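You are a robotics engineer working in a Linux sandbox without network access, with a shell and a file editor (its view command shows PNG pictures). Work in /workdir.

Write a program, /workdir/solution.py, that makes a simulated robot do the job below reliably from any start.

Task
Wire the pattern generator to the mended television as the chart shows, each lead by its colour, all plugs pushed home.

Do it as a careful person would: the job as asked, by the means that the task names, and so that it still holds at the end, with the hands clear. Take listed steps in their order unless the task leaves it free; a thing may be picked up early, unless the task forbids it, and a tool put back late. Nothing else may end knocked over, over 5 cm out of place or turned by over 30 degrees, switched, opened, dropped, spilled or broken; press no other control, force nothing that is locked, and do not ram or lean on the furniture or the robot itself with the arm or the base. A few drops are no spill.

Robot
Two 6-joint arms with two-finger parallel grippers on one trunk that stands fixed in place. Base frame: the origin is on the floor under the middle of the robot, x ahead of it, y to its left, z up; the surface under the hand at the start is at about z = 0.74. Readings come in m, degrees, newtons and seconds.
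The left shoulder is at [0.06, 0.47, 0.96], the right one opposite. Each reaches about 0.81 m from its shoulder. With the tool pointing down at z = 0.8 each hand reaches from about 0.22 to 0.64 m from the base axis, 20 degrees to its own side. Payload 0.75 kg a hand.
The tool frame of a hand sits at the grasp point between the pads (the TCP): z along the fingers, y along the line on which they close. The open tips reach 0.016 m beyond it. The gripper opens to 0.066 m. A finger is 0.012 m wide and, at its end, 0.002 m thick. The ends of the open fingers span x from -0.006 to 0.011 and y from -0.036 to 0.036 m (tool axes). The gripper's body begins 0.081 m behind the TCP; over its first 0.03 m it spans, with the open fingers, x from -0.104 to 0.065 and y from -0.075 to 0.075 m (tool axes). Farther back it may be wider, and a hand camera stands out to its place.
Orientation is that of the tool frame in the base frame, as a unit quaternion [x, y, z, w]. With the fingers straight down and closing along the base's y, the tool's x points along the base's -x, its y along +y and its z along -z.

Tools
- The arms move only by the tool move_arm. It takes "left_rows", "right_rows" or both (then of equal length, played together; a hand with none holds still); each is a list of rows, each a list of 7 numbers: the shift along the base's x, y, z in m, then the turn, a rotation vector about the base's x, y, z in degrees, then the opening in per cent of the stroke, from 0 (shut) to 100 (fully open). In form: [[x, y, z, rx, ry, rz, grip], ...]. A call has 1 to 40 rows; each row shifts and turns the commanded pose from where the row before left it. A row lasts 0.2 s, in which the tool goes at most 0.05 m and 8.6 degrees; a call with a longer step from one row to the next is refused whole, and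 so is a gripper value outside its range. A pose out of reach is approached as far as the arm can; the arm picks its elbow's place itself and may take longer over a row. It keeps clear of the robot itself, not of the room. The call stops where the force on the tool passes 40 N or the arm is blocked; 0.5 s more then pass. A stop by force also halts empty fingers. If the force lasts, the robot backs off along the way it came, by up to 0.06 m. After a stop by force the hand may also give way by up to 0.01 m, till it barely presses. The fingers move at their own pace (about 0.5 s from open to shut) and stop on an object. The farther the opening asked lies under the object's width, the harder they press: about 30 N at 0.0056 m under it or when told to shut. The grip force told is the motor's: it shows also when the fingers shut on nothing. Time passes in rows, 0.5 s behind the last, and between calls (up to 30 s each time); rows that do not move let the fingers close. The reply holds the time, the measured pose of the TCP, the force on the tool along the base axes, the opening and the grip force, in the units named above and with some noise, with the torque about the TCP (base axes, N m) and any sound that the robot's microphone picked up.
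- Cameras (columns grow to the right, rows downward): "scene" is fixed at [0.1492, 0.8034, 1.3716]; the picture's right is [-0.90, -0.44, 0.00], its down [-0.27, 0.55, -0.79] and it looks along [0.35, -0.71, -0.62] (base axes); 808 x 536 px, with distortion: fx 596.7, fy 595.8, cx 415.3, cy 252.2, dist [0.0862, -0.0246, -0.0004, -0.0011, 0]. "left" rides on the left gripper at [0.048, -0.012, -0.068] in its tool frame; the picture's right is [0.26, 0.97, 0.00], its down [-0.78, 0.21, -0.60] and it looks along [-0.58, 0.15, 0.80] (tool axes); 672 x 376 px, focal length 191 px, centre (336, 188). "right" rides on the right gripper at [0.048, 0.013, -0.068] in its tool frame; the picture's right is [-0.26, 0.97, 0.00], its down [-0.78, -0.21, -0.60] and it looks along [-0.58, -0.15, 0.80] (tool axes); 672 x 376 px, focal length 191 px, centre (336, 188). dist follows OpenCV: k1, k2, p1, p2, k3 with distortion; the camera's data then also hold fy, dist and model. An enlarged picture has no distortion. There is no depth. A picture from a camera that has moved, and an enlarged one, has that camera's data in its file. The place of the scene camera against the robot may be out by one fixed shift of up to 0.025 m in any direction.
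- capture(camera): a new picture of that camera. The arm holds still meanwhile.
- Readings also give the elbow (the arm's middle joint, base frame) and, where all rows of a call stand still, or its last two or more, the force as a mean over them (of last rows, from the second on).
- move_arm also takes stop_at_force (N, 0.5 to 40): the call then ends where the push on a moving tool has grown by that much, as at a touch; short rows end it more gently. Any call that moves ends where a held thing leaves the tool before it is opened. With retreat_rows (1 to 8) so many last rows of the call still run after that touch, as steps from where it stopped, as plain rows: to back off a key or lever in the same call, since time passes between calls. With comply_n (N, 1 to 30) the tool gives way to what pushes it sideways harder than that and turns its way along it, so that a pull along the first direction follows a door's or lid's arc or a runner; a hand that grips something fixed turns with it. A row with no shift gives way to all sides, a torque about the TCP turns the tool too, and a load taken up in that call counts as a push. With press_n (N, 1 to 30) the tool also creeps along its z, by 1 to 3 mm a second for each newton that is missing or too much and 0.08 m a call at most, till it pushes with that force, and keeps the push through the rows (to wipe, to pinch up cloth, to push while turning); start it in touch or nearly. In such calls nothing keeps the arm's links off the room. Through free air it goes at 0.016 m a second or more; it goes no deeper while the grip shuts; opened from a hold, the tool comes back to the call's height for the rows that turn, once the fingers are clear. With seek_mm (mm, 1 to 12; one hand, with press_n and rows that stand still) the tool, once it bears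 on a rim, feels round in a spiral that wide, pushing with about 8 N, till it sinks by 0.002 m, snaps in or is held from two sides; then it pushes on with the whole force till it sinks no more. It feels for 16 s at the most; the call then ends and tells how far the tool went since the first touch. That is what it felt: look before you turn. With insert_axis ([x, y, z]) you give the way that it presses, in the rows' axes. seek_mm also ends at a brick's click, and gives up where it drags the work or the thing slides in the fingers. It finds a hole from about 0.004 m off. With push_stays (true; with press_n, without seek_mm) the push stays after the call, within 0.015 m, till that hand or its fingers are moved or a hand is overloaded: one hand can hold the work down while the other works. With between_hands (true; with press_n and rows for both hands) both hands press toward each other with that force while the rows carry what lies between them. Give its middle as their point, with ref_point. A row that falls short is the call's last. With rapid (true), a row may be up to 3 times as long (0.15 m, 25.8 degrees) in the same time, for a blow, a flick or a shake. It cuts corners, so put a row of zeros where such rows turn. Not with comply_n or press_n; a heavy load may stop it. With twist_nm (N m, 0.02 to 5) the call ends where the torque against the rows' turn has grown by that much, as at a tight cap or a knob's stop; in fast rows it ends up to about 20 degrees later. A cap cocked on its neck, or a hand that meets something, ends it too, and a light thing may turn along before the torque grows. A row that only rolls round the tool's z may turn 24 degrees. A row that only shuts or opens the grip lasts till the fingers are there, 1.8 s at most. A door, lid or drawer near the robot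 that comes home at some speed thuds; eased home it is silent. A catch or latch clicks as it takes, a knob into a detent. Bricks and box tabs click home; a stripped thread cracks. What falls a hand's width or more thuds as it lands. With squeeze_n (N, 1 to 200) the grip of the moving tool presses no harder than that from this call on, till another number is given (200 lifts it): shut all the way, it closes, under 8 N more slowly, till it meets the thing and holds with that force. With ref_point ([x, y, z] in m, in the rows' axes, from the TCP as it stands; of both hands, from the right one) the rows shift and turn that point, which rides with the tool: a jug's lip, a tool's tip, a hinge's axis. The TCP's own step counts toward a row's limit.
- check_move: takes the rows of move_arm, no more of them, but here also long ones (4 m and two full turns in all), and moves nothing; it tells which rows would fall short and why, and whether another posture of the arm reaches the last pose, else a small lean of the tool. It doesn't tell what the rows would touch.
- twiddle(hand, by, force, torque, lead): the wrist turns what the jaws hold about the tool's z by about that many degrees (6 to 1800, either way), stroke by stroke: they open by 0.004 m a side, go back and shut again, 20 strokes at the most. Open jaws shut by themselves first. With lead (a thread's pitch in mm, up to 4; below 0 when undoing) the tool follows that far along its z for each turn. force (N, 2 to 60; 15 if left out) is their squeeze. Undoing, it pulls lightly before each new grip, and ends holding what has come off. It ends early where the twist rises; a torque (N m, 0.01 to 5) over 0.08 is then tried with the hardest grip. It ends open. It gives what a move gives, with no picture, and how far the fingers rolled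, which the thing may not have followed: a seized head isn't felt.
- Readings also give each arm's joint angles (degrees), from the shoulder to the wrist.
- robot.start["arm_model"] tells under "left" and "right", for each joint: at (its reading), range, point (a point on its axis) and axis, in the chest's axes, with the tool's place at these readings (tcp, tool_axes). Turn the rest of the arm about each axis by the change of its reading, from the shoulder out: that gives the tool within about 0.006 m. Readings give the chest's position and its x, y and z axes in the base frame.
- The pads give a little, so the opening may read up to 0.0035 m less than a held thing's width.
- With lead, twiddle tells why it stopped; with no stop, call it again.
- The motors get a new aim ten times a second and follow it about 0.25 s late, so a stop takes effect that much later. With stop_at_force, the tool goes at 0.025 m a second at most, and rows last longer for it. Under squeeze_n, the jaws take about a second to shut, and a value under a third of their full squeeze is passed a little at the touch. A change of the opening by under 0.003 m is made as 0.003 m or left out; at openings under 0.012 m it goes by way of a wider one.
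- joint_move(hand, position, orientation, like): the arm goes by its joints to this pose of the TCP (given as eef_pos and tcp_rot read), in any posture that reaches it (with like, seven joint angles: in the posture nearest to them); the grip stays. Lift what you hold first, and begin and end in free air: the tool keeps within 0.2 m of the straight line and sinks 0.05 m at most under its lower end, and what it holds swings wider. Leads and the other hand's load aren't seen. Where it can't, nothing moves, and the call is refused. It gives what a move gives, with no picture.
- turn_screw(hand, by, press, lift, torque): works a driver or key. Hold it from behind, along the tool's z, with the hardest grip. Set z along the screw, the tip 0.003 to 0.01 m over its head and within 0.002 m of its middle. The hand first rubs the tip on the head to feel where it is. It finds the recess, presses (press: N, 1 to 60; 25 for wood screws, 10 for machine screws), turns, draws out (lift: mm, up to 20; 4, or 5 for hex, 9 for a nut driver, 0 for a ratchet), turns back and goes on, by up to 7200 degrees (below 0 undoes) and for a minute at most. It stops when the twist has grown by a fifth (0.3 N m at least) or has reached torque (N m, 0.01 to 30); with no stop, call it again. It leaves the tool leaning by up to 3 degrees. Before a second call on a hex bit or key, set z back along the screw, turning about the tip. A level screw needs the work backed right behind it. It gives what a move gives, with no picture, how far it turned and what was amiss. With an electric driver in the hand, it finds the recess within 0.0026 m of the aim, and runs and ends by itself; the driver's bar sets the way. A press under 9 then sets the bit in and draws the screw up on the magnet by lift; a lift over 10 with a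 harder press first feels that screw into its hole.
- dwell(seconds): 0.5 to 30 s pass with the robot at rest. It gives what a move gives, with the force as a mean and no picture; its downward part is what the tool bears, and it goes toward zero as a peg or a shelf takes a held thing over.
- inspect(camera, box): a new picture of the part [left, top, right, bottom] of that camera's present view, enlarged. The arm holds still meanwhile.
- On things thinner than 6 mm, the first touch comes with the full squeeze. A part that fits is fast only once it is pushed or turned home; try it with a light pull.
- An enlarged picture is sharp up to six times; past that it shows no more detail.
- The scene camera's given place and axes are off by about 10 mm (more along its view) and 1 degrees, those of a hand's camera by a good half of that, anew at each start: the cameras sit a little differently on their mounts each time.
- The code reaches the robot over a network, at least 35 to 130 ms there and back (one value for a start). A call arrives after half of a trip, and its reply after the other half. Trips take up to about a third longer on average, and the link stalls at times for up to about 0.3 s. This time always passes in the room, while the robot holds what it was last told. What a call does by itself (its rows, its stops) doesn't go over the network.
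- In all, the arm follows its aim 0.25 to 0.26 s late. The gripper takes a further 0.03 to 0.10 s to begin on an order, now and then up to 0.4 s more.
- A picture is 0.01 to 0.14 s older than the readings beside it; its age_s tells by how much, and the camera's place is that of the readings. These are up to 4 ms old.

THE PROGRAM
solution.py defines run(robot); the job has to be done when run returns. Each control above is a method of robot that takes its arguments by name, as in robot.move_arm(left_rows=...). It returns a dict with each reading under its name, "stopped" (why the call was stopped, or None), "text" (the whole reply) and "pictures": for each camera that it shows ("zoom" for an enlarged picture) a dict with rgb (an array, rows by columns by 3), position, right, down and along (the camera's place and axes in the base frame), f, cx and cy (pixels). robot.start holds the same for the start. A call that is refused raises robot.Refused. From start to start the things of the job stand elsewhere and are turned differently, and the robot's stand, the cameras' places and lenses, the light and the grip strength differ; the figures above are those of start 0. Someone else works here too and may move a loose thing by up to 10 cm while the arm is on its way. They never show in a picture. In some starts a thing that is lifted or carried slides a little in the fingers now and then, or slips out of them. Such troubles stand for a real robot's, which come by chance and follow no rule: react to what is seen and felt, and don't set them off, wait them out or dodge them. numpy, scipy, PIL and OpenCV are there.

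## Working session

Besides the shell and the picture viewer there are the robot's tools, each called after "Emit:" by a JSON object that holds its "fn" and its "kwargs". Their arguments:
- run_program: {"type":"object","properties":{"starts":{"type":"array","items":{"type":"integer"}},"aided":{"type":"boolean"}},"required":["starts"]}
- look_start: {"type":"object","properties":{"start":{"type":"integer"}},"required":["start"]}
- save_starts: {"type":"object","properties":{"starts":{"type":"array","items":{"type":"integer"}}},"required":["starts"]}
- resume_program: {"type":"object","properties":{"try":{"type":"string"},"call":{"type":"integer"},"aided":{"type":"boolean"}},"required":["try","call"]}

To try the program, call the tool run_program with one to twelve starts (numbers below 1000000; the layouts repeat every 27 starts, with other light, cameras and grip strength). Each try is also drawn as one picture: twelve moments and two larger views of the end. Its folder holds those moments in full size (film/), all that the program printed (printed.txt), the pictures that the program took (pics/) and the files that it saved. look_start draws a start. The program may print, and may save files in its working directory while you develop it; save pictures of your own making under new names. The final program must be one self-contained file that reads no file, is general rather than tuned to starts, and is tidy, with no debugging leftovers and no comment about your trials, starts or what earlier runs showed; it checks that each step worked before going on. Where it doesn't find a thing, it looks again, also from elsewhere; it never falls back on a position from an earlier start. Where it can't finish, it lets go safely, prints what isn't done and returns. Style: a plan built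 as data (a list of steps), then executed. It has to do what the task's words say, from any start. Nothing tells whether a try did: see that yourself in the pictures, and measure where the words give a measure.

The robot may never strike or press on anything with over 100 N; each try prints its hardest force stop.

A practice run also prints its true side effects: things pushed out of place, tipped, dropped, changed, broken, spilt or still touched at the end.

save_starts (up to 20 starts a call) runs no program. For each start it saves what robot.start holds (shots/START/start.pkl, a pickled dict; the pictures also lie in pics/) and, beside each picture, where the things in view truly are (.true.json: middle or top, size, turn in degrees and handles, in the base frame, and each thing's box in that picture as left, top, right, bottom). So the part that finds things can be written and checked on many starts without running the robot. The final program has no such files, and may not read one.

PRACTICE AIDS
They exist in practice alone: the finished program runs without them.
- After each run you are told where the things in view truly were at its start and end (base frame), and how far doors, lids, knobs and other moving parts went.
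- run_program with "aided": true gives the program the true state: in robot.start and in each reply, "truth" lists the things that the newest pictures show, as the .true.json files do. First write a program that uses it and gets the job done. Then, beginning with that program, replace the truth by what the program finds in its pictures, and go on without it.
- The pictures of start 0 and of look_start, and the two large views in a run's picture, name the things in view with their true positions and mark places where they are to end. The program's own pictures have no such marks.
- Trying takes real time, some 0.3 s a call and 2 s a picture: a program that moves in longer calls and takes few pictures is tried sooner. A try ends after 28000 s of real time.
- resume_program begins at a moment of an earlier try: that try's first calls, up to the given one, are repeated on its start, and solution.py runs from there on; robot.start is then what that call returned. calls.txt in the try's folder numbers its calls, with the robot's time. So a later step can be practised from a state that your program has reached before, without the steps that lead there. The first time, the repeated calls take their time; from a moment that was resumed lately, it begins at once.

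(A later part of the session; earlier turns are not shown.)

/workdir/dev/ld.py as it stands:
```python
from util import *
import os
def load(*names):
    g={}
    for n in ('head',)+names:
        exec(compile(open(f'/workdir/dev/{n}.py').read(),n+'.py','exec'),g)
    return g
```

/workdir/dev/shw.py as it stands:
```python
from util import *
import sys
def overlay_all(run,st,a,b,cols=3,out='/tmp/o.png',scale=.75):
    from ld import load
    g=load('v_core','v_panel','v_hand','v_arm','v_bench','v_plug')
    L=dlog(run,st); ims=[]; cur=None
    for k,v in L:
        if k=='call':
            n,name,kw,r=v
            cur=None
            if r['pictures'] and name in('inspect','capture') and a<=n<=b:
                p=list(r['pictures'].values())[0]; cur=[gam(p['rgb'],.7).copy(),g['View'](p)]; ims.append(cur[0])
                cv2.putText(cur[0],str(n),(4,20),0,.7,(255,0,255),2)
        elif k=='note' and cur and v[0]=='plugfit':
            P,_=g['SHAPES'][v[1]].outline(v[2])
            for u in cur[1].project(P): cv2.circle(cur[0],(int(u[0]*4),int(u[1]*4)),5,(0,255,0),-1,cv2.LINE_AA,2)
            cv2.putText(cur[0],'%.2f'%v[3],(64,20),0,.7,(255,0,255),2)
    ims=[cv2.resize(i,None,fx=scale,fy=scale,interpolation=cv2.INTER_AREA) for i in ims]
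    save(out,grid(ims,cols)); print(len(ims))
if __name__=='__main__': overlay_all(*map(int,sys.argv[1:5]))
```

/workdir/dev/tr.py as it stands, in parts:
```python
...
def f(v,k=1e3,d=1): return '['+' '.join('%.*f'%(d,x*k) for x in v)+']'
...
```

Emit:
{"fn": "run_program", "kwargs": {"starts": [28,30,32,33,36,39,40,41,43,44]}}

```text
start 28: the program ran to its end; ended at 1101 s after 724 calls; force stops 0; side effects: none; picture: runs/038_start28/film.png
truly, at the start (base frame, m): yellow lead middle [0.388, -0.066, 0.743]; yellow plug middle [0.358, 0.221, 0.746], turned 5.0 degrees; yellow plug middle [0.415, -0.351, 0.746], turned -172.0 degrees; white lead middle [0.358, -0.165, 0.742]; white plug middle [0.314, 0.123, 0.746], turned 8.0 degrees; white plug middle [0.402, -0.452, 0.746], turned 7.0 degrees; red lead middle [0.497, -0.133, 0.742]; red plug middle [0.516, 0.157, 0.746], turned 178.0 degrees; red plug middle [0.481, -0.424, 0.746], turned 177.0 degrees; black lead middle [0.408, 0.018, 0.743]; black plug middle [0.428, 0.3, 0.747], turned -5.0 degrees; black plug middle [0.392, -0.264, 0.747], turned -18.0 degrees; mended television middle [0.671, -0.196, 0.862], turned -88.0 degrees; pattern generator middle [0.638, 0.08, 0.788], turned -87.0 degrees
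truly, at the end (base frame, m): yellow lead middle [0.4, -0.008, 0.763]; yellow plug middle [0.543, 0.15, 0.795], turned -86.0 degrees; yellow plug middle [0.519, -0.16, 0.795], turned -92.0 degrees; white lead middle [0.403, -0.051, 0.764]; white plug middle [0.545, 0.115, 0.795], turned -86.0 degrees; white plug middle [0.52, -0.195, 0.795], turned -89.0 degrees; red lead middle [0.403, -0.062, 0.761]; red plug middle [0.548, 0.08, 0.795], turned -82.0 degrees; red plug middle [0.521, -0.23, 0.795], turned -90.0 degrees; black lead middle [0.398, -0.024, 0.762]; black plug middle [0.547, 0.036, 0.795], turned 88.0 degrees; black plug middle [0.515, -0.116, 0.794], turned -92.0 degrees; blue fuse pack middle [0.372, -0.74, 0.751], turned -84.0 degrees; green battery pack middle [0.502, -0.74, 0.749], turned -95.0 degrees; brown flat box lid flap middle [0.452, -0.834, 0.741], turned to 0.0 degrees (shut 90.0, open 0.0)
truly, parts that move: brown flat box lid flap turns from 90 (shut) to 0 (open) degrees: 0 at the start, 0 to 0 on the way, 0 at the end
found 8
rgl 10.4 laid; rgl 0.0 p13 in; btr 12.1 Could not connect the black lead in AERIAL of the television: its plug didn't come with the fingers.
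ytr 0.0 p13 in; rtr 0.3 p17 in; bgl 0.0 p13 in; ygl 0.0 p13 in; wgl 0.6 p13 in; wtr 0.6 p13 in; btr 1.4 laid; btr 0.0 p13 in; All eight plugs are home, as the chart shows.
cpu 47

start 30: the program ran to its end; ended at 1233 s after 755 calls; force stops 0; side effects: none; picture: runs/038_start30/film.png
truly, at the start (base frame, m): yellow lead middle [0.376, 0.052, 0.742]; yellow plug middle [0.397, 0.34, 0.746], turned -178.0 degrees; yellow plug middle [0.369, -0.239, 0.746], turned -4.0 degrees; white lead middle [0.292, -0.026, 0.742]; white plug middle [0.292, 0.265, 0.746], turned 0.0 degrees; white plug middle [0.294, -0.317, 0.746], turned -2.0 degrees; red lead middle [0.445, -0.081, 0.743]; red plug middle [0.414, 0.205, 0.746], turned -172.0 degrees; red plug middle [0.482, -0.369, 0.746], turned 1.0 degrees; black lead middle [0.394, 0.102, 0.746]; black plug middle [0.331, 0.384, 0.747], turned -166.0 degrees; black plug middle [0.471, -0.177, 0.747], turned 9.0 degrees; mended television middle [0.65, -0.169, 0.862], turned -94.0 degrees; pattern generator middle [0.553, 0.136, 0.788], turned -78.0 degrees
truly, at the end (base frame, m): yellow lead middle [0.352, 0.027, 0.763]; yellow plug middle [0.503, -0.12, 0.795], turned 93.0 degrees; white lead middle [0.345, -0.01, 0.762]; white plug middle [0.5, -0.155, 0.795], turned -94.0 degrees; red lead middle [0.357, -0.051, 0.762]; red plug middle [0.497, -0.19, 0.795], turned -95.0 degrees; black lead middle [0.352, 0.033, 0.765]; black plug middle [0.47, 0.079, 0.795], turned 101.0 degrees; black plug middle [0.504, -0.075, 0.795], turned 90.0 degrees; blue fuse pack middle [0.322, -0.69, 0.751], turned -84.0 degrees; green battery pack middle [0.452, -0.69, 0.749], turned -95.0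 degrees; brown flat box lid flap middle [0.402, -0.784, 0.741], turned to 0.0 degrees (shut 90.0, open 0.0); brown flat box left lid wing middle [0.287, -0.882, 0.741], turned to 0.0 degrees (shut 90.0, open 0.0)
truly, parts that move: brown flat box lid flap turns from 90 (shut) to 0 (open) degrees: 0 at the start, 0 to 0 on the way, 0 at the end; brown flat box left lid wing turns from 90 (shut) to 0 (open) degrees: 0 at the start, 0 to 0 on the way, 0 at the end; brown flat box lid turns from 90 (shut) to 0 (open) degrees: 0 at the start, 0 to 0 on the way, 0 at the end
found 8
btr 1.3 p13 in; rgl 10.4 laid; rgl 12.1 laid; rgl 12.1 laid; rgl 0.0 p15 in; ytr 0.0 p13 in; ygl 0.3 p15 in; rtr 0.6 p13 in; wgl 0.6 p13 in; bgl 0.0 p9 in; wtr 0.6 p13 in; All eight plugs are home, as the chart shows.
cpu 66

start 32: the program ran to its end; ended at 1275 s after 758 calls; force stops 1, the hardest at 40 N; side effects: none; picture: runs/038_start32/film.png
truly, at the start (base frame, m): yellow lead middle [0.406, -0.059, 0.742]; yellow plug middle [0.436, 0.229, 0.746], turned -9.0 degrees; yellow plug middle [0.364, -0.345, 0.746], turned 176.0 degrees; white lead middle [0.23, 0.088, 0.742]; white plug middle [0.233, 0.379, 0.746], turned -1.0 degrees; white plug middle [0.229, -0.203, 0.746], turned -3.0 degrees; red lead middle [0.382, 0.083, 0.743]; red plug middle [0.343, 0.369, 0.746], turned 8.0 degrees; red plug middle [0.426, -0.201, 0.746], turned -167.0 degrees; black lead middle [0.315, -0.014, 0.742]; black plug middle [0.315, 0.274, 0.747], turned -1.0 degrees; black plug middle [0.317, -0.303, 0.747], turned 0.0 degrees; mended television middle [0.621, -0.097, 0.862], turned -86.0 degrees; pattern generator middle [0.579, 0.189, 0.788], turned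 -79.0 degrees
truly, at the end (base frame, m): yellow lead middle [0.35, 0.055, 0.76]; yellow plug middle [0.464, -0.074, 0.795], turned -86.0 degrees; white lead middle [0.345, 0.035, 0.765]; white plug middle [0.482, 0.211, 0.795], turned -82.0 degrees; white plug middle [0.468, -0.109, 0.795], turned -86.0 degrees; red lead middle [0.352, 0.016, 0.761]; black lead middle [0.338, 0.044, 0.761]; black plug middle [0.457, -0.03, 0.794], turned -88.0 degrees; blue fuse pack middle [0.322, -0.64, 0.751], turned -84.0 degrees; green battery pack middle [0.452, -0.64, 0.749], turned -95.0 degrees; brown flat box lid flap middle [0.402, -0.734, 0.741], turned to 0.0 degrees (shut 90.0, open 0.0); brown flat box left lid wing middle [0.286, -0.832, 0.741], turned to 0.0 degrees (shut 90.0, open 0.0); brown flat box lid middle [0.402, -0.835, 0.741], turned to 0.0 degrees (shut 90.0, open 0.0); pattern generator middle [0.58, 0.189, 0.788], turned -79.0 degrees
truly, parts that move: brown flat box lid flap turns from 90 (shut) to 0 (open) degrees: 0 at the start, 0 to 0 on the way, 0 at the end; brown flat box left lid wing turns from 90 (shut) to 0 (open) degrees: 0 at the start, 0 to 0 on the way, 0 at the end; brown flat box lid turns from 90 (shut) to 0 (open) degrees: 0 at the start, 0 to 0 on the way, 0 at the end
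found 8
ygl 1.6 laid; ygl 0.0 p13 in; rtr 1.6 laid; rtr 0.0 p15 in; bgl 0.0 p13 in; rgl 0.0 p17 in; ytr 0.0 p13 in; btr 0.0 p13 in; wtr 11.3 laid; wtr 0.6  in; wgl 11.3 laid; wgl 0.6 p17 in; All eight plugs are home, as the chart shows.
cpu 69

start 33: the program ran to its end; ended at 1273 s after 740 calls; force stops 0; side effects: none; picture: runs/038_start33/film.png
truly, at the start (base frame, m): yellow lead middle [0.445, -0.03, 0.742]; yellow plug middle [0.393, 0.257, 0.746], turned 8.0 degrees; yellow plug middle [0.499, -0.315, 0.746], turned 8.0 degrees; white lead middle [0.34, -0.173, 0.742]; white plug middle [0.291, 0.114, 0.746], turned 9.0 degrees; white plug middle [0.39, -0.459, 0.746], turned 8.0 degrees; red lead middle [0.475, -0.105, 0.743]; red plug middle [0.49, 0.186, 0.746], turned 178.0 degrees; red plug middle [0.463, -0.395, 0.746], turned -3.0 degrees; black lead middle [0.412, -0.208, 0.742]; black plug middle [0.391, 0.08, 0.747], turned 3.0 degrees; black plug middle [0.435, -0.495, 0.747], turned 4.0 degrees; mended television middle [0.684, -0.29, 0.862], turned -99.0 degrees; pattern generator middle [0.609, 0.036, 0.788], turned -83.0 degrees
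truly, at the end (base frame, m): yellow lead middle [0.407, -0.05, 0.761]; yellow plug middle [0.521, 0.112, 0.795], turned -86.0 degrees; yellow plug middle [0.542, -0.228, 0.795], turned -100.0 degrees; white lead middle [0.406, -0.088, 0.765]; white plug middle [0.522, 0.077, 0.795], turned 92.0 degrees; white plug middle [0.535, -0.263, 0.795], turned 82.0 degrees; red lead middle [0.41, -0.103, 0.774]; red plug middle [0.524, 0.042, 0.795], turned 91.0 degrees; red plug middle [0.53, -0.297, 0.795], turned -100.0 degrees; black lead middle [0.483, -0.107, 0.767]; black plug middle [0.524, -0.003, 0.795], turned 90.0 degrees; black plug middle [0.546, -0.184, 0.795], turned -96.0 degrees; blue fuse pack middle [0.372, -0.79, 0.751], turned -84.0 degrees; green battery pack middle [0.502, -0.79, 0.749], turned -95.0 degrees
truly, parts that move: brown flat box lid flap turns from 90 (shut) to 0 (open) degrees: 0 at the start, 0 to 0 on the way, 0 at the end
found 8
ytr 1.6 laid; ytr 0.0 p13 in; rgl 10.4 laid; rgl 0.0 p15 in; rtr 0.6 p13 in; bgr 0.0 p13 in; ygl 0.0 p15p13 in; wtr 0.6 p13 in; wgl 0.6 p13 in; btr 0.0 p13 in; All eight plugs are home, as the chart shows.
cpu 51

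start 36: the program ran to its end; ended at 1041 s after 662 calls; force stops 0; side effects: none; picture: runs/038_start36/film.png
truly, at the start (base frame, m): yellow lead middle [0.411, -0.009, 0.742]; yellow plug middle [0.428, 0.282, 0.746], turned -4.0 degrees; yellow plug middle [0.397, -0.299, 0.746], turned -6.0 degrees; white lead middle [0.302, 0.057, 0.742]; white plug middle [0.286, 0.348, 0.746], turned 3.0 degrees; white plug middle [0.32, -0.233, 0.746], turned 1.0 degrees; red lead middle [0.465, -0.01, 0.742]; red plug middle [0.487, 0.28, 0.746], turned 178.0 degrees; red plug middle [0.445, -0.3, 0.746], turned 177.0 degrees; black lead middle [0.353, -0.034, 0.742]; black plug middle [0.348, 0.255, 0.747], turned 0.0 degrees; black plug middle [0.36, -0.323, 0.747], turned 1.0 degrees; pattern generator middle [0.603, 0.07, 0.788], turned -82.0 degrees; mended television middle [0.671, -0.234, 0.862], turned -99.0 degrees
truly, at the end (base frame, m): yellow lead middle [0.384, -0.021, 0.762]; yellow plug middle [0.503, 0.132, 0.795], turned -81.0 degrees; yellow plug middle [0.529, -0.17, 0.795], turned -164.0 degrees; white lead middle [0.379, -0.053, 0.766]; white plug middle [0.508, 0.098, 0.795], turned 96.0 degrees; white plug middle [0.523, -0.204, 0.795], turned 83.0 degrees; red lead middle [0.39, -0.076, 0.761]; red plug middle [0.513, 0.062, 0.795], turned 96.0 degrees; red plug middle [0.517, -0.239, 0.795], turned 82.0 degrees; black lead middle [0.381, -0.052, 0.762]; black plug middle [0.516, 0.018, 0.794], turned -79.0 degrees; black plug middle [0.533, -0.125, 0.794], turned -172.0 degrees; green battery pack middle [0.502, -0.74, 0.749], turned -95.0 degrees
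truly, parts that move: brown flat box lid flap turns from 90 (shut) to 0 (open) degrees: 0 at the start, 0 to 0 on the way, 0 at the end
found 8
rtr 0.6 p13 in; ytr 0.3 p13 in; rgl 1.0 p13 in; ygl 0.0 p13 in; btr 0.0 p13 in; wtr 0.6 p13 in; bgl 0.0 p13 in; wgl 0.6 p13 in; All eight plugs are home, as the chart shows.
cpu 44

start 39: the program ran to its end; ended at 1442 s after 961 calls; force stops 0; side effects: none; picture: runs/038_start39/film.png
truly, at the start (base frame, m): yellow lead middle [0.462, -0.145, 0.742]; yellow plug middle [0.5, 0.14, 0.746], turned -22.0 degrees; yellow plug middle [0.467, -0.435, 0.746], turned -1.0 degrees; white lead middle [0.319, -0.049, 0.742]; white plug middle [0.36, 0.238, 0.746], turned -9.0 degrees; white plug middle [0.278, -0.338, 0.746], turned 177.0 degrees; red lead middle [0.406, -0.027, 0.742]; red plug middle [0.476, 0.255, 0.746], turned 168.0 degrees; red plug middle [0.338, -0.31, 0.746], turned 167.0 degrees; black lead middle [0.296, 0.031, 0.742]; black plug middle [0.321, 0.318, 0.747], turned -5.0 degrees; black plug middle [0.275, -0.257, 0.747], turned -1.0 degrees; pattern generator middle [0.619, 0.093, 0.788], turned -86.0 degrees; wiring chart middle [0.758, 0.101, 0.88], turned -89.0 degrees; mended television middle [0.63, -0.234, 0.862], turned -101.0 degrees
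truly, at the end (base frame, m): yellow lead middle [0.38, -0.007, 0.761]; yellow plug middle [0.523, 0.162, 0.795], turned -85.0 degrees; yellow plug middle [0.489, -0.165, 0.795], turned -102.0 degrees; white lead middle [0.379, -0.047, 0.763]; white plug middle [0.527, 0.127, 0.795], turned -73.0 degrees; white plug middle [0.482, -0.199, 0.795], turned -103.0 degrees; red lead middle [0.377, -0.046, 0.76]; red plug middle [0.528, 0.092, 0.795], turned 92.0 degrees; red plug middle [0.476, -0.234, 0.795], turned 89.0 degrees; black lead middle [0.37, -0.027, 0.763]; black plug middle [0.529, 0.047, 0.795], turned -85.0 degrees; black plug middle [0.496, -0.121, 0.794], turned -129.0 degrees; blue fuse pack middle [0.322, -0.74, 0.751], turned -84.0 degrees; green battery pack middle [0.452, -0.74, 0.749], turned -95.0 degrees; brown flat box lid flap middle [0.402, -0.834, 0.741], turned to 0.0 degrees (shut 90.0, open 0.0)
truly, parts that move: brown flat box lid flap turns from 90 (shut) to 0 (open) degrees: 0 at the start, 0 to 0 on the way, 0 at the end
found 8
ygl 1.6 laid; ygl 0.0 p13 in; rgl 1.6 laid; rgl 0.0 p13 in; rtr 0.0 p13 in; wgl 0.6 p13 in; ytr 10.5 laid; ytr 0.0 p13 in; btr 12.1 laid; btr 10.7 laid; btr 0.0 laid; btr 0.0 p17 in; Could not connect the white lead in LEFT of the television: its plug is no longer where it was seen.
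bgl 0.0 p13 in; wtr 0.6 p13 in; All eight plugs are home, as the chart shows.
cpu 66

start 40: the program ran to its end; ended at 1162 s after 703 calls; force stops 0; side effects: none; picture: runs/038_start40/film.png
truly, at the start (base frame, m): yellow lead middle [0.435, -0.016, 0.744]; yellow plug middle [0.402, 0.266, 0.746], turned 0.0 degrees; yellow plug middle [0.422, -0.299, 0.746], turned -13.0 degrees; white lead middle [0.442, -0.205, 0.742]; white plug middle [0.49, 0.082, 0.746], turned -10.0 degrees; white plug middle [0.395, -0.492, 0.746], turned -12.0 degrees; red lead middle [0.415, 0.004, 0.742]; red plug middle [0.447, 0.293, 0.746], turned 179.0 degrees; red plug middle [0.382, -0.285, 0.746], turned 176.0 degrees; black lead middle [0.363, -0.108, 0.742]; black plug middle [0.36, 0.181, 0.747], turned 0.0 degrees; black plug middle [0.368, -0.396, 0.747], turned 0.0 degrees; pattern generator middle [0.608, 0.096, 0.788], turned -97.0 degrees; mended television middle [0.659, -0.192, 0.862], turned -90.0 degrees
truly, at the end (base frame, m): yellow lead middle [0.406, -0.002, 0.765]; yellow plug middle [0.526, 0.181, 0.795], turned -97.0 degrees; yellow plug middle [0.508, -0.151, 0.795], turned -90.0 degrees; white lead middle [0.398, -0.029, 0.761]; white plug middle [0.522, 0.147, 0.795], turned -95.0 degrees; white plug middle [0.508, -0.187, 0.795], turned -89.0 degrees; red lead middle [0.398, -0.026, 0.761]; red plug middle [0.518, 0.112, 0.795], turned 82.0 degrees; red plug middle [0.507, -0.221, 0.795], turned -93.0 degrees; black lead middle [0.368, -0.011, 0.76]; black plug middle [0.512, 0.068, 0.794], turned -93.0 degrees; black plug middle [0.506, -0.106, 0.795], turned -92.0 degrees; green battery pack middle [0.502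, -0.74, 0.749], turned -95.0 degrees; brown flat box lid flap middle [0.452, -0.834, 0.741], turned to 0.0 degrees (shut 90.0, open 0.0)
truly, parts that move: brown flat box lid flap turns from 90 (shut) to 0 (open) degrees: 0 at the start, 0 to 0 on the way, 0 at the end
found 8
wgl 10.4 laid; wgl 10.7 laid; wgl 0.3 p13 in; ytr 0.0 p13 in; rgl 0.0 p15 in; rtr 0.0 p13 in; ygl 0.0 p15 in; bgl 0.0 p13 in; btr 0.0 p15 in; wtr 0.6 p13 in; All eight plugs are home, as the chart shows.
cpu 47

start 41: the program ran to its end; ended at 1242 s after 756 calls; force stops 0; side effects: none; picture: runs/038_start41/film.png
truly, at the start (base frame, m): yellow lead middle [0.322, 0.065, 0.742]; yellow plug middle [0.367, 0.35, 0.746], turned -172.0 degrees; yellow plug middle [0.296, -0.222, 0.746], turned -6.0 degrees; white lead middle [0.302, -0.034, 0.745]; white plug middle [0.318, 0.252, 0.746], turned 1.0 degrees; white plug middle [0.245, -0.316, 0.746], turned 170.0 degrees; red lead middle [0.434, 0.026, 0.742]; red plug middle [0.481, 0.313, 0.746], turned 173.0 degrees; red plug middle [0.388, -0.261, 0.746], turned 172.0 degrees; black lead middle [0.36, -0.109, 0.744]; black plug middle [0.313, 0.174, 0.748], turned -1.0 degrees; black plug middle [0.388, -0.397, 0.747], turned -175.0 degrees; pattern generator middle [0.624, 0.117, 0.788], turned -87.0 degrees; mended television middle [0.635, -0.189, 0.862], turned -101.0 degrees; wiring chart middle [0.752, 0.211, 0.88], turned -90.0 degrees
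truly, at the end (base frame, m): yellow lead middle [0.382, 0.029, 0.761]; yellow plug middle [0.529, 0.187, 0.795], turned -86.0 degrees; yellow plug middle [0.495, -0.122, 0.795], turned 81.0 degrees; white lead middle [0.378, -0.001, 0.764]; white plug middle [0.531, 0.152, 0.795], turned -86.0 degrees; white plug middle [0.487, -0.156, 0.795], turned -102.0 degrees; red lead middle [0.385, -0.013, 0.76]; red plug middle [0.533, 0.117, 0.795], turned -85.0 degrees; red plug middle [0.482, -0.191, 0.795], turned 109.0 degrees; black lead middle [0.393, -0.051, 0.766]; black plug middle [0.534, 0.071, 0.794], turned -81.0 degrees; black plug middle [0.501, -0.078, 0.795], turned -100.0 degrees
found 8
rtr 0.0 p15 in; rgl 1.0 laid; rgl 0.0 laid; rgl 0.0 laid; rgl 0.0 laid; Could not connect the red lead in RIGHT of the generator: its plug hasn't gone into the socket.
ytr 0.0 p13 in; bgl 0.0 p13 in; wgl 0.0 p13 in; ygl 0.0 p19 in; btr 0.0 p13 in; wtr 1.6 p13 in; rgl 0.0 p15 in; All eight plugs are home, as the chart shows.
cpu 66

start 43: the program ran to its end; ended at 1446 s after 1051 calls; force stops 0; side effects: none; picture: runs/038_start43/film.png
truly, at the start (base frame, m): yellow lead middle [0.382, -0.026, 0.744]; yellow plug middle [0.381, 0.259, 0.746], turned -178.0 degrees; yellow plug middle [0.387, -0.311, 0.746], turned 2.0 degrees; white lead middle [0.257, -0.059, 0.742]; white plug middle [0.272, 0.231, 0.746], turned -3.0 degrees; white plug middle [0.244, -0.35, 0.746], turned -5.0 degrees; red lead middle [0.363, 0.088, 0.743]; red plug middle [0.361, 0.371, 0.746], turned -1.0 degrees; red plug middle [0.383, -0.189, 0.746], turned -145.0 degrees; black lead middle [0.317, -0.059, 0.742]; black plug middle [0.328, 0.229,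 0.747], turned -3.0 degrees; black plug middle [0.308, -0.348, 0.747], turned -3.0 degrees; mended television middle [0.622, -0.203, 0.862], turned -103.0 degrees; pattern generator middle [0.596, 0.095, 0.788], turned -93.0 degrees; wiring chart middle [0.741, 0.205, 0.88], turned -94.0 degrees
truly, at the end (base frame, m): yellow lead middle [0.375, 0.014, 0.761]; yellow plug middle [0.484, -0.129, 0.795], turned 78.0 degrees; white lead middle [0.358, 0.007, 0.766]; white plug middle [0.508, 0.141, 0.795], turned -92.0 degrees; white plug middle [0.476, -0.163, 0.795], turned -102.0 degrees; red lead middle [0.36, -0.008, 0.76]; red plug middle [0.506, 0.106, 0.795], turned -92.0 degrees; red plug middle [0.469, -0.198, 0.795], turned 88.0 degrees; black lead middle [0.356, 0.013, 0.761]; black plug middle [0.492, -0.085, 0.794], turned -107.0 degrees; blue fuse pack middle [0.322, -0.69, 0.751], turned -84.0 degrees; green battery pack middle [0.452, -0.69, 0.749], turned -95.0 degrees; brown flat box lid flap middle [0.402, -0.784, 0.741], turned to 0.0 degrees (shut 90.0, open 0.0); brown flat box left lid wing middle [0.286, -0.882, 0.741], turned to 0.0 degrees (shut 90.0, open 0.0); brown flat box lid middle [0.402, -0.885, 0.741], turned to 0.0 degrees (shut 90.0, open 0.0)
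truly, parts that move: brown flat box lid flap turns from 90 (shut) to 0 (open) degrees: 0 at the start, 0 to 0 on the way, 0 at the end; brown flat box left lid wing turns from 90 (shut) to 0 (open) degrees: 0 at the start, 0 to 0 on the way, 0 at the end; brown flat box lid turns from 90 (shut) to 0 (open) degrees: 0 at the start, 0 to 0 on the way, 0 at the end
found 8
rtr 14.0 laid; rtr 0.0 p13 in; ytr 0.6 p13 in; ygl 0.0 p13 in; bgl 0.0 p13 in; btr 0.0 laid; btr 0.0 laid; btr 0.0 laid; btr 0.0 p13 in; rgl 0.0 p13 in; wgl 1.2 p13 in; wtr 11.3 laid; wtr 0.6 p13 in; All eight plugs are home, as the chart shows.
cpu 68

start 44: the program ran to its end; ended at 2979 s after 1798 calls; force stops 0; side effects: none; picture: runs/038_start44/film.png
truly, at the start (base frame, m): yellow lead middle [0.446, -0.219, 0.743]; yellow plug middle [0.476, 0.062, 0.746], turned -14.0 degrees; yellow plug middle [0.441, -0.505, 0.746], turned -2.0 degrees; white lead middle [0.269, 0.013, 0.742]; white plug middle [0.307, 0.302, 0.746], turned -8.0 degrees; white plug middle [0.232, -0.275, 0.746], turned -10.0 degrees; red lead middle [0.458, -0.096, 0.744]; red plug middle [0.472, 0.189, 0.746], turned -9.0 degrees; red plug middle [0.449, -0.381, 0.746], turned -175.0 degrees; black lead middle [0.38, -0.157, 0.742]; black plug middle [0.385, 0.132, 0.747], turned -2.0 degrees; black plug middle [0.377, -0.445, 0.747], turned -1.0 degrees; mended television middle [0.659, -0.203, 0.862], turned -89.0 degrees
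truly, at the end (base frame, m): yellow lead middle [0.423, 0.313, 0.759]; yellow plug middle [0.522, 0.166, 0.795], turned -86.0 degrees; yellow plug middle [0.248, 0.266, 0.747], turned 147.0 degrees; white lead middle [0.39, -0.034, 0.763]; white plug middle [0.524, 0.131, 0.795], turned -87.0 degrees; white plug middle [0.508, -0.2, 0.795], turned 92.0 degrees; red lead middle [0.469, 0.285, 0.769]; red plug middle [0.527, 0.096, 0.795], turned -86.0 degrees; red plug middle [0.294, 0.325, 0.746], turned 137.0 degrees; black lead middle [0.464, 0.139, 0.755]; black plug middle [0.42, 0.079, 0.747], turned 137.0 degrees; black plug middle [0.527, 0.051, 0.795], turned -86.0 degrees; blue fuse pack middle [0.322, -0.74, 0.751], turned -84.0 degrees; green battery pack middle [0.452, -0.74, 0.749], turned -95.0 degrees; brown flat box lid flap middle [0.402, -0.834, 0.741], turned to 0.0 degrees (shut 90.0, open 0.0)
truly, parts that move: brown flat box lid flap turns from 90 (shut) to 0 (open) degrees: 0 at the start, 0 to 0 on the way, 0 at the end
t the red lead in RIGHT of the television: its plug is no longer where it was seen.
Could not connect the black lead in AERIAL of the television: its plug is no longer where it was seen.
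wgl 16.1 Could not connect the white lead in LEFT of the generator: the fingers don't get down beside its plug.
Could not connect the yellow lead in VIDEO of the television: its plug is no longer where it was seen.
wtr 11.3 laid; wtr 0.0 p13 in; wgl 1.4 Could not connect the white lead in LEFT of the generator: the fingers don't get down beside its plug.
ytl 10.7 Could not connect the yellow lead in VIDEO of the television: its plug didn't come with the fingers.
rtl 10.7 laid; rtl 12.1 Could not connect the red lead in RIGHT of the television: its plug didn't come with the fingers.
bgl 0.0 p13 in; btl 10.0 laid; btl 10.0 laid; btr 10.5 btl 10.5 laid; Could not connect the black lead in AERIAL of the television: its plug hasn't gone into the socket.
btl 10.4 laid; btl 10.0 laid; btl 10.0 laid; btl 10.0 laid; Could not connect the black lead in AERIAL of the television: its plug hasn't gone into the socket.
ytl 16.1 Could not connect the yellow lead in VIDEO of the television: the fingers don't get down beside its plug.
tow; wgl 1.6 p15 in; rtl 12.1 laid; rtl 12.1 laid; rtl 12.1 laid; rtl 10.0 laid; Could not connect the red lead in RIGHT of the television: its plug hasn't gone into the socket.
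btl 10.0 laid; btl 10.0 laid; btl 10.0 laid; btl 10.0 laid; Could not connect the black lead in AERIAL of the television: its plug hasn't gone into the socket.
ytl 10.7 laid; ytl 10.0 laid; ytl 10.0 laid; ytl 10.0 laid; Could not connect the yellow lead in VIDEO of the television: its plug hasn't gone into the socket.
rtl 12.1 laid; rtl 10.0 laid; rtl 10.0 laid; rtl 10.0 laid; Could not connect the red lead in RIGHT of the television: its plug hasn't gone into the socket.
btl 10.0 laid; btl 10.0 laid; btl 10.0 laid; btl 10.0 laid; Could not connect the black lead in AERIAL of the television: its plug hasn't gone into the socket.
ytl 10.4 laid; ytl 10.6 laid; ytl 10.6 laid; ytl 10.6 laid; Could not connect the yellow lead in VIDEO of the television: its plug hasn't gone into the socket.
rtl 10.7 laid; rtl 10.0 laid; rtl 10.0 laid; rtl 10.0 laid; Could not connect the red lead in RIGHT of the television: its plug hasn't gone into the socket.
Not done: the yellow lead in VIDEO of the television; the red lead in RIGHT of the television; the black lead in AERIAL of the television.
cpu 663
```

```bash
cd /workdir/dev; head -c 900 ../runs/038_start44/printed.txt; echo; python tr.py 38 44 0 420 match strain push advance plugfit measure 2>/dev/null | cut -c1-150 | head -70
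```

```text
found 8
rgl 1.6 laid; rgl 0.0 p13 in; ygl 10.6 laid; ygl 0.6 p13 in; bgl 12.1 laid; bgl 0.6 laid; bgl 12.1 Could not connect the black lead in RF OUT of the generator: its plug didn't come with the fingers.
Could not connect the red lead in RIGHT of the television: its plug is no longer where it was seen.
Could not connect the black lead in AERIAL of the television: its plug is no longer where it was seen.
wgl 16.1 Could not connect the white lead in LEFT of the generator: the fingers don't get down beside its plug.
Could not connect the yellow lead in VIDEO of the television: its plug is no longer where it was seen.
wtr 11.3 laid; wtr 0.0 p13 in; wgl 1.4 Could not connect the white lead in LEFT of the generator: the fingers don't get down beside its plug.
ytl 10.7 Could not connect the yellow lead in VIDEO of the television: its plug didn't come with the fingers.
rtl 10.7 laid; rtl 12.1
51 survey yellow 1.01 [476 50 746] True
52 survey white 1.06 [310 296 746] True
53 survey red 1.07 [472 178 746] True
54 survey black 1.03 [386 122 747] True
55 survey black 0.73 [196 176 747] False
56 survey black 0.71 [202 268 747] False
59 survey black 0.77 [196 8 747] False
60 survey black 0.71 [200 72 747] False
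64 survey white 1.08 [230 -268 746] True
65 survey red 0.79 [444 -376 746] True
66 survey black 0.92 [372 -444 747] True
77 survey yellow 0.80 [436 -502 746] True
81 HOLD the red lead in RIGHT of the generator left tilt25 roll-10 back34 raised0.0 bite3.1 open22 False
92 down 1.8 [-0.0 0.1 1.8] [0.0 0.0 0.2] [-10 8 9]
96 taken 0.0107 0.0107 back33.1 bite0.1 y0.3 tilt24.3 yaw-0.1
105 HOLD the red lead in RIGHT of the generator left tilt30 roll0 back34 raised0.0 bite4.4 open22 False
116 down 1.0 [0.5 0.1 1.0] [0.3 -0.2 0.3] [3 -6 10]
120 taken 0.0105 0.0103 back33.2 bite1.9 y0.1 tilt29.7 yaw-0.2
148 !! check 0.97 [8.3 0.5 0. ] -2.4 False
155 !! regrip 0.0055 [-0.4  1.4 -0. ]
158 STOP None snap
164 !! check 0.97 [14.2  0.3  0. ] -2.7 True
177 HOLD the yellow lead in VIDEO of the generator left tilt10 roll-8 back32 raised0.0 bite4.4 open22 False
188 down 1.7 [0.8 -0.1 1.9] [-0.0 -0.4 -0.1] [-7 8 6]
192 taken 0.0107 0.0107 back31.9 bite3.1 y0.2 tilt10.6 yaw0.1
201 HOLD the yellow lead in VIDEO of the generator left tilt21 roll0 back34 raised0.0 bite4.8 open18 False
213 down 0.9 [0.6 0.4 0.9] [0.1 -0.2 0.3] [-6 12 10]
217 taken 0.0109 0.0103 back33.4 bite3.1 y0.1 tilt19.9 yaw0.2
245 !! check 0.9 [ 7.3 -0.6  0. ] -0.4 False
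252 !! regrip 0.0053 [-1.1 -1.   0.8]
258 STOP None snap
264 !! check 0.98 [14.  0.  0.] -0.7 True
267 HOLD the black lead in RF OUT of the generator left tilt0 roll0 back49 raised0.0 bite6.8 open23 False
279 down 0.5 [0.3 0.3 0.5] [-0.0 -0.1 -0.1] [-8 9 9]
282 !! drag [ 1.6 -0.3 -1.5] [-6.3  7.2  1.6]
283 !! drag [-1.7 -0.9  0.4] [-6.1  6.9  2.2]
284 !! drag [ 0.1 -0.3  0.6] [-5.7  6.6  1.7]
285 !! drag [0.6 0.9 0.2] [-7.4  8.8  2.3]
287 taken 0.0061 0.0061 back49.6 bite7.6 y-0.2 tilt1.0 yaw1.6
296 HOLD the black lead in RF OUT of the generator left tilt30 roll0 back34 raised0.0 bite5.0 open23 False
307 down 0.8 [0.6 -0.7 0.8] [-0.3 -0.3 -0.4] [-6 7 8]
311 taken 0.0126 0.0126 back33.7 bite3.6 y0.1 tilt28.7 yaw-0.7
410 HOLD the black lead in RF OUT of the generator left tilt0 roll0 back49 raised0.0 bite6.8 open23 False
420 down 3.5 [0.6 -0.7 3.5] [-0.4 -0.5 -0.2] [1 -2 11]
```

View /workdir/runs/038_start44/film.png

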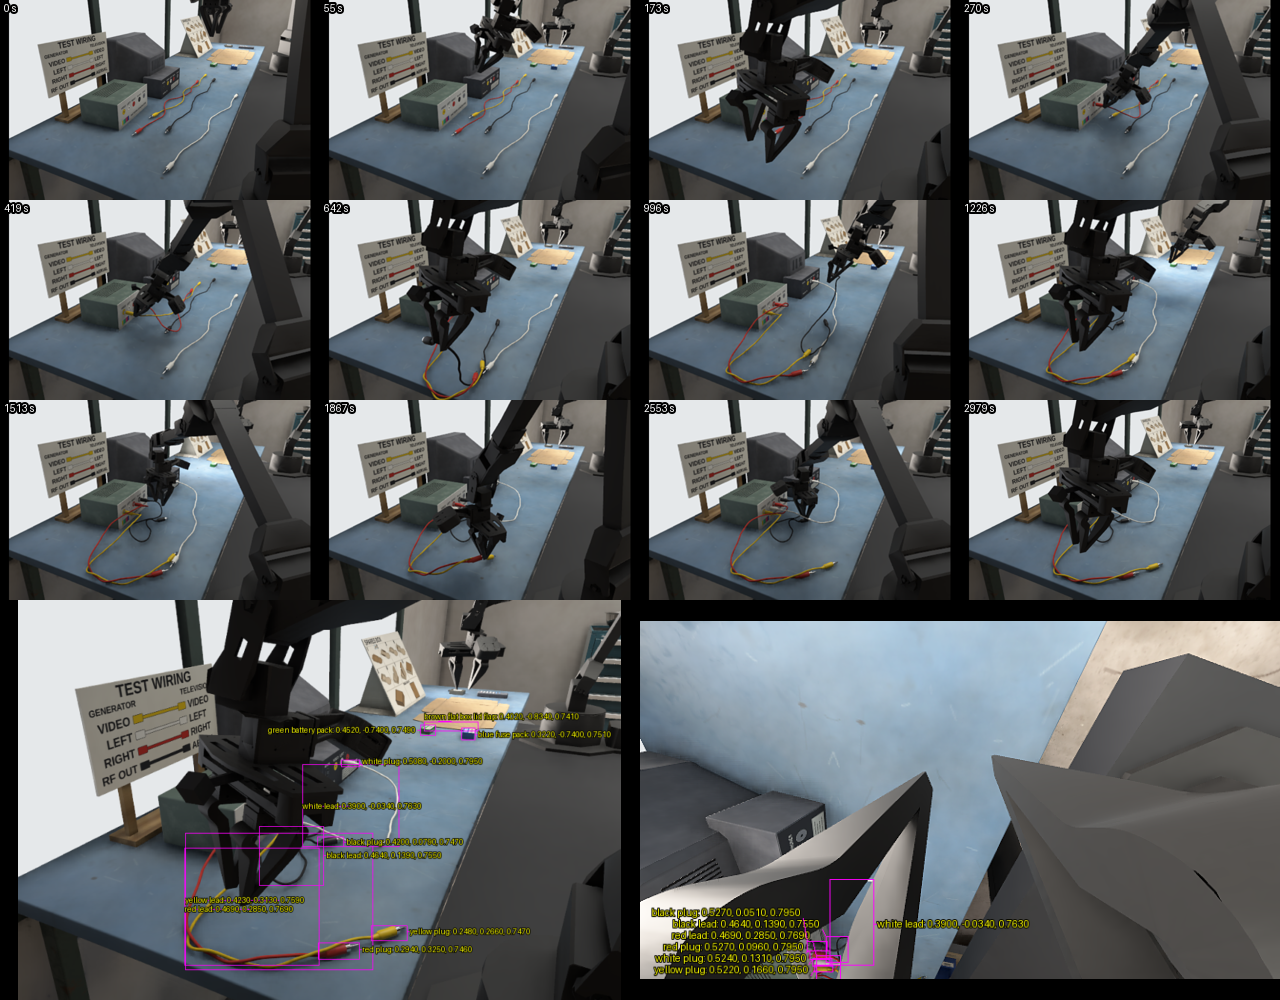

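```bash
cd /workdir/dev && python tr.py 38 44 311 440 match strain plugfit 2>/dev/null | cut -c1-130 | awk 'NR<=34 || NR>88'; python shw.py 38 44 406 432
```

```text
311 taken 0.0126 0.0126 back33.7 bite3.6 y0.1 tilt28.7 yaw-0.7
317 measure [-26.6 -1.4 2.6] [-0.2 0.4 -0.6] back33.7 bite3.6 y0.2 tilt28.5 yaw-0.1
318  adv 8.6 [-17.9 0.1 -0.2] [-7 10 2]
319  adv 4.0 [-13.0 -0.5 -0.3] [-6 10 2]
320  adv 4.0 [-9.1 -0.4 -0.2] [-8 10 3]
321  adv 2.1 [-7.3 -0.4 -0.5] [-7 10 1]
323 measure [-7.5 -0.0 -0.1] [0.1 -0.7 -0.0] back33.8 bite3.7 y0.2 tilt28.1 yaw-0.4
324  adv 2.8 [-5.0 0.4 -0.4] [-7 10 2]
325  adv 2.8 [-2.7 0.6 0.3] [-8 11 2]
326  adv 2.8 [-0.5 0.1 0.0] [-8 11 2]
327  adv 2.0 [1.0 -0.3 -1.0] [-8 11 3]
328  adv 2.0 [1.2 -0.3 -0.9] [-12 13 4]
329 push 3 [1.7 -0.3 -0.9] ('', array([-9.,  6.,  2.]), array([-0. ,  0. ,  0.1]))
330 push 4 [2.0 -0.3 -0.9] ('', array([-11.,   9.,   1.]), array([ 0.1,  0.1, -0.1]))
331 push 5 [2.2 -0.4 -0.8] ('', array([-8.,  1.,  1.]), array([ 0.2,  0.1, -0.3]))
334 measure [2.2 0.1 0.5] [0.2 -2.8 -0.2] back33.8 bite3.7 y0.2 tilt25.1 yaw-0.6
339 measure [-25.2 0.8 4.8] [-0.5 -0.2 0.3] back33.7 bite3.7 y0.2 tilt24.7 yaw-0.6
340  adv 7.2 [-19.1 -0.6 -0.3] [-8 10 2]
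341  adv 4.0 [-16.2 -1.7 0.6] [-7 10 1]
342  adv 4.0 [-12.1 -1.3 0.8] [-7 10 1]
343  adv 4.0 [-7.9 -1.0 0.3] [-8 11 2]
345 measure [-8.0 -0.6 0.3] [0.1 0.5 -0.3] back33.8 bite3.9 y0.2 tilt25.4 yaw-0.5
346  adv 2.8 [-6.2 -0.3 -0.2] [-6 7 3]
347  adv 2.8 [-3.0 0.0 -0.5] [-9 11 3]
348  adv 2.8 [-0.2 -0.2 -1.1] [-9 10 2]
349  adv 2.0 [0.3 -0.2 -0.6] [-9 11 2]
350  adv 2.0 [1.0 -0.3 -0.6] [-4 3 3]
351 push 3 [2.1 -0.2 -0.9] ('', array([ 0., -6.,  2.]), array([-0.3,  0. ,  0.5]))
352 push 4 [2.7 -0.1 -1.0] ('', array([-2., -4.,  1.]), array([-0.3, -0.1,  0.4]))
353 push 5 [2.9 -0.2 -0.9] ('', array([-8.,  2.,  1.]), array([-0.2, -0.2,  0.2]))
356 measure [2.6 -0.0 0.5] [-0.2 -2.9 0.4] back33.8 bite3.8 y0.2 tilt22.7 yaw-0.7
361 measure [-24.9 0.2 7.1] [-0.7 -0.8 -0.0] back33.7 bite3.8 y0.2 tilt22.2 yaw-0.5
362  adv 6.9 [-20.3 0.8 -1.0] [-8 10 1]
363  adv 4.0 [-16.0 -1.3 0.4] [-8 12 1]
4
```

View /tmp/o.png

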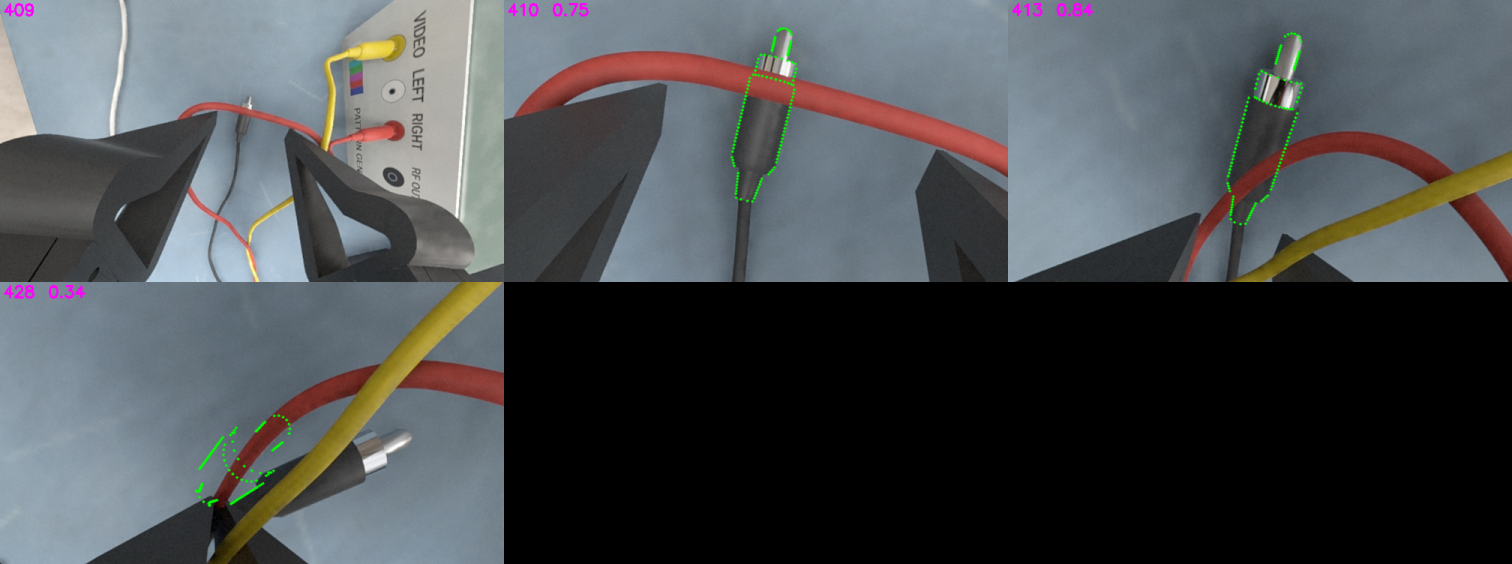

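```bash
cd /workdir/dev && cat > t_ent.py <<'E'
from tr import *
import glob
def entries(run,st):
    cur=None; out=[]
    for k,v in log(run,st):
        if k=='call': n=v[0]; continue
        if k!='note': continue
        if v[0]=='hold': name=v[1].split()[1][0]+v[1].split()[-1][0]+v[2][0]; state=0
        elif v[0]=='measure':
            d=v[1][0,3]*1e3; a=v[2][:3,0]
            if cur and cur['adv']>3: cur['end']=v[1][:3,3]*1e3; cur['tilt']=np.degrees(np.arcsin(a[2])); cur=None
            elif d>-15: cur=dict(name=name,n=n,adv=0,push=[],end=None,d=0,tilt=0); out.append(cur)
        elif v[0]=='advance' and cur: cur['adv']+=1; cur['d']=v[2][0]*1e3
        elif v[0]=='push' and cur: cur['push'].append('%d:%.1f%s'%(v[1],v[2][0]*1e3,'S' if v[3] else ''))
        elif v[0]=='say' and v[1]=='check':
            if out and 'check' not in out[-1]: out[-1]['check']=v[3][0]
            cur=None
    return out
if __name__=='__main__':
  run=int(sys.argv[1]); 
  for st in sys.argv[3:]:
    for e in entries(run,int(st)):
        if sys.argv[2]=='b' and e['name'][0]=='b' or sys.argv[2]=='f' and 'check' not in e and e['name'][0]!='b':
            print(st,e['n'],e['name'],'%.1f'%e['d'],' '.join(e['push']),None if e['end'] is None else f(e['end'],1),'t%.0f'%e['tilt'],e.get('check','FAIL'))
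E
python t_ent.py 38 b 28 30 32 33 36 39 40 41 43 44; python t_ent.py 38 f 28 30 32 33 36 39 40 41 43 44
```

```text
28 340 bgl 2.7 3:2.9 4:3.1 6:3.5 9:4.5 12:5.1 [4.8 0.0 0.4] t27 4.8
28 641 btr 2.1 3:2.4 4:2.6 5:2.9 [2.9 0.1 0.8] t27 FAIL
28 662 btr 3.0 3:3.2 6:3.8 9:4.2 12:4.9 [4.7 0.1 0.1] t27 4.6
30 113 btr 1.0 3:2.2 4:2.8 5:3.3 6:3.4 9:3.8 12:5.2 [4.9 -0.1 1.4] t29 4.5
30 605 bgl 1.0 3:2.0 4:2.4 5:2.6 [2.9 0.1 0.5] t27 FAIL
30 626 bgl 2.5 3:3.4 6:3.9 9:5.1 12:7.0 [7.0 0.2 0.6] t26 7.1
32 306 bgl 1.9 3:2.7 4:2.9 5:3.2 6:3.9 9:4.8 12:5.9 [5.6 0.0 0.1] t28 5.6
32 512 btr 2.1 3:2.8 4:2.9 5:3.1 6:3.4 9:4.0 12:4.5 [4.4 0.1 0.7] t29 4.5
33 383 bgr 2.8 3:2.9 4:3.1 6:3.8 9:4.4 12:5.2 [5.0 0.2 0.4] t27 4.9
33 677 btr 2.1 3:2.6 4:2.9 5:3.5 6:3.8 9:4.4 12:5.6 [5.4 -0.1 1.0] t28 5.7
36 352 btr 1.5 3:1.9 4:2.6 5:2.7 [2.8 0.0 1.0] t27 FAIL
36 373 btr 2.6 3:2.8 4:3.1 6:2.9 9:3.9 12:5.0 [4.8 0.1 0.7] t28 4.8
36 505 bgl 1.5 3:2.0 4:2.2 5:2.8 [2.7 -0.1 0.3] t28 FAIL
36 527 bgl 1.9 3:2.2 4:2.8 5:3.0 6:3.0 9:3.6 12:4.8 [4.7 -0.0 0.2] t24 4.2
39 564 btr 2.3 3:2.7 4:2.7 5:2.7 [2.9 0.0 0.4] t27 FAIL
39 586 btr 1.7 3:2.0 4:2.0 5:2.4 [2.5 0.3 -0.1] t28 FAIL
39 608 btr 1.9 3:2.2 4:2.4 5:2.5 [2.5 -0.5 0.3] t27 FAIL
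39 630 btr 1.9 3:2.2 4:2.4 5:2.7 [2.9 0.1 0.3] t26 FAIL
39 680 btr 2.1 3:2.5 4:2.9 5:3.4 6:3.4 9:3.8 12:4.9 [5.1 0.0 0.7] t28 5.2
39 757 bgl 1.6 3:2.7 4:2.6 5:2.8 [2.5 0.2 -0.0] t28 FAIL
39 779 bgl 1.8 3:2.0 4:2.1 5:2.7 [2.6 0.2 0.2] t26 FAIL
39 801 bgl 1.5 3:1.8 4:2.5 5:2.7 [2.8 0.2 0.2] t25 FAIL
39 823 bgl 2.2 3:3.1 6:3.7 9:4.2 12:5.2 [4.5 -0.0 0.2] t25 4.3
40 483 bgl 2.0 3:2.4 4:2.5 5:2.3 [2.3 -0.1 0.2] t29 FAIL
40 504 bgl 2.3 3:2.6 4:2.7 5:3.2 6:3.6 9:3.6 12:4.8 [4.3 0.2 -0.3] t28 4.4
40 571 btr 3.2 6:3.7 9:4.2 12:5.5 [5.1 0.3 0.0] t29 5.0
41 353 bgl 2.6 3:3.1 6:4.2 9:4.6 12:5.5 [5.7 0.0 0.6] t32 7.0
41 556 btr 1.8 3:2.4 4:2.7 5:3.4 6:3.5 9:4.2 12:4.7 [4.3 0.3 0.1] t27 4.4
43 316 bgl 2.1 3:2.9 4:3.3 6:3.8 9:4.7 12:6.1 [5.8 -0.0 0.5] t29 7.1
43 378 btr 0.9 3:1.2 4:1.7 5:1.8 [2.0 0.1 0.7] t28 FAIL
43 399 btr 1.8 3:1.8 4:2.1 5:2.8 [2.7 0.1 1.5] t28 FAIL
43 421 btr 1.1 3:1.8 4:1.9 5:2.3 [2.3 0.2 0.8] t28 FAIL
43 442 btr 1.4 3:2.2 4:2.3 5:3.0 [2.8 -0.1 0.5] t27 FAIL
43 490 btr 1.1 3:1.4 4:1.6 5:2.6 [2.7 -0.1 2.3] t26 FAIL
43 512 btr 1.3 3:2.2 4:2.6 5:2.8 [2.9 0.3 0.4] t28 FAIL
43 534 btr 1.6 3:2.1 4:2.8 5:2.9 [2.7 0.2 0.6] t28 FAIL
43 556 btr 1.5 3:1.5 4:2.2 5:2.4 [2.7 -0.1 1.4] t27 FAIL
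43 603 btr 1.0 3:1.9 4:2.0 5:2.6 [2.7 0.1 1.0] t28 FAIL
43 625 btr 1.3 3:1.6 4:1.8 5:2.6 [2.7 0.2 0.7] t28 FAIL
43 647 btr 1.9 3:2.5 4:2.6 5:2.7 [2.7 -0.1 0.6] t26 FAIL
43 669 btr 0.5 3:1.4 4:1.8 5:1.9 [2.2 -0.0 0.6] t22 FAIL
43 715 btr 1.4 3:1.9 4:2.4 5:2.7 [2.8 0.0 0.9] t26 FAIL
43 737 btr 1.7 3:2.7 4:2.7 5:2.8 [2.9 -0.1 1.6] t25 FAIL
43 759 btr 1.7 3:2.6 4:3.0 6:3.0 9:3.4 12:4.5 [4.5 -0.2 1.9] t25 4.4
44 323 bgl 1.2 3:1.7 4:2.0 5:2.2 [2.2 0.1 0.5] t25 FAIL
44 345 bgl 1.0 3:2.1 4:2.7 5:2.9 [2.6 -0.0 0.5] t23 FAIL
44 367 bgl 1.1 3:1.5 4:1.6 5:1.8 [2.0 0.0 0.5] t19 FAIL
44 389 bgl 0.6 3:0.5 4:0.3 [0.2 2.4 -3.4] t13 FAIL
44 725 bgl 2.0 3:2.3 4:2.7 5:2.9 [3.1 -0.3 -0.6] t29 3.0
32 601 wtr 2.4 3:3.8 6:6.4 9:8.2 12:10.2 [10.1 -5.4 2.0] t22 FAIL
44 1064 wgl 2.2 3:3.4 6:5.1 9:7.6 12:8.9 None t0 FAIL
```

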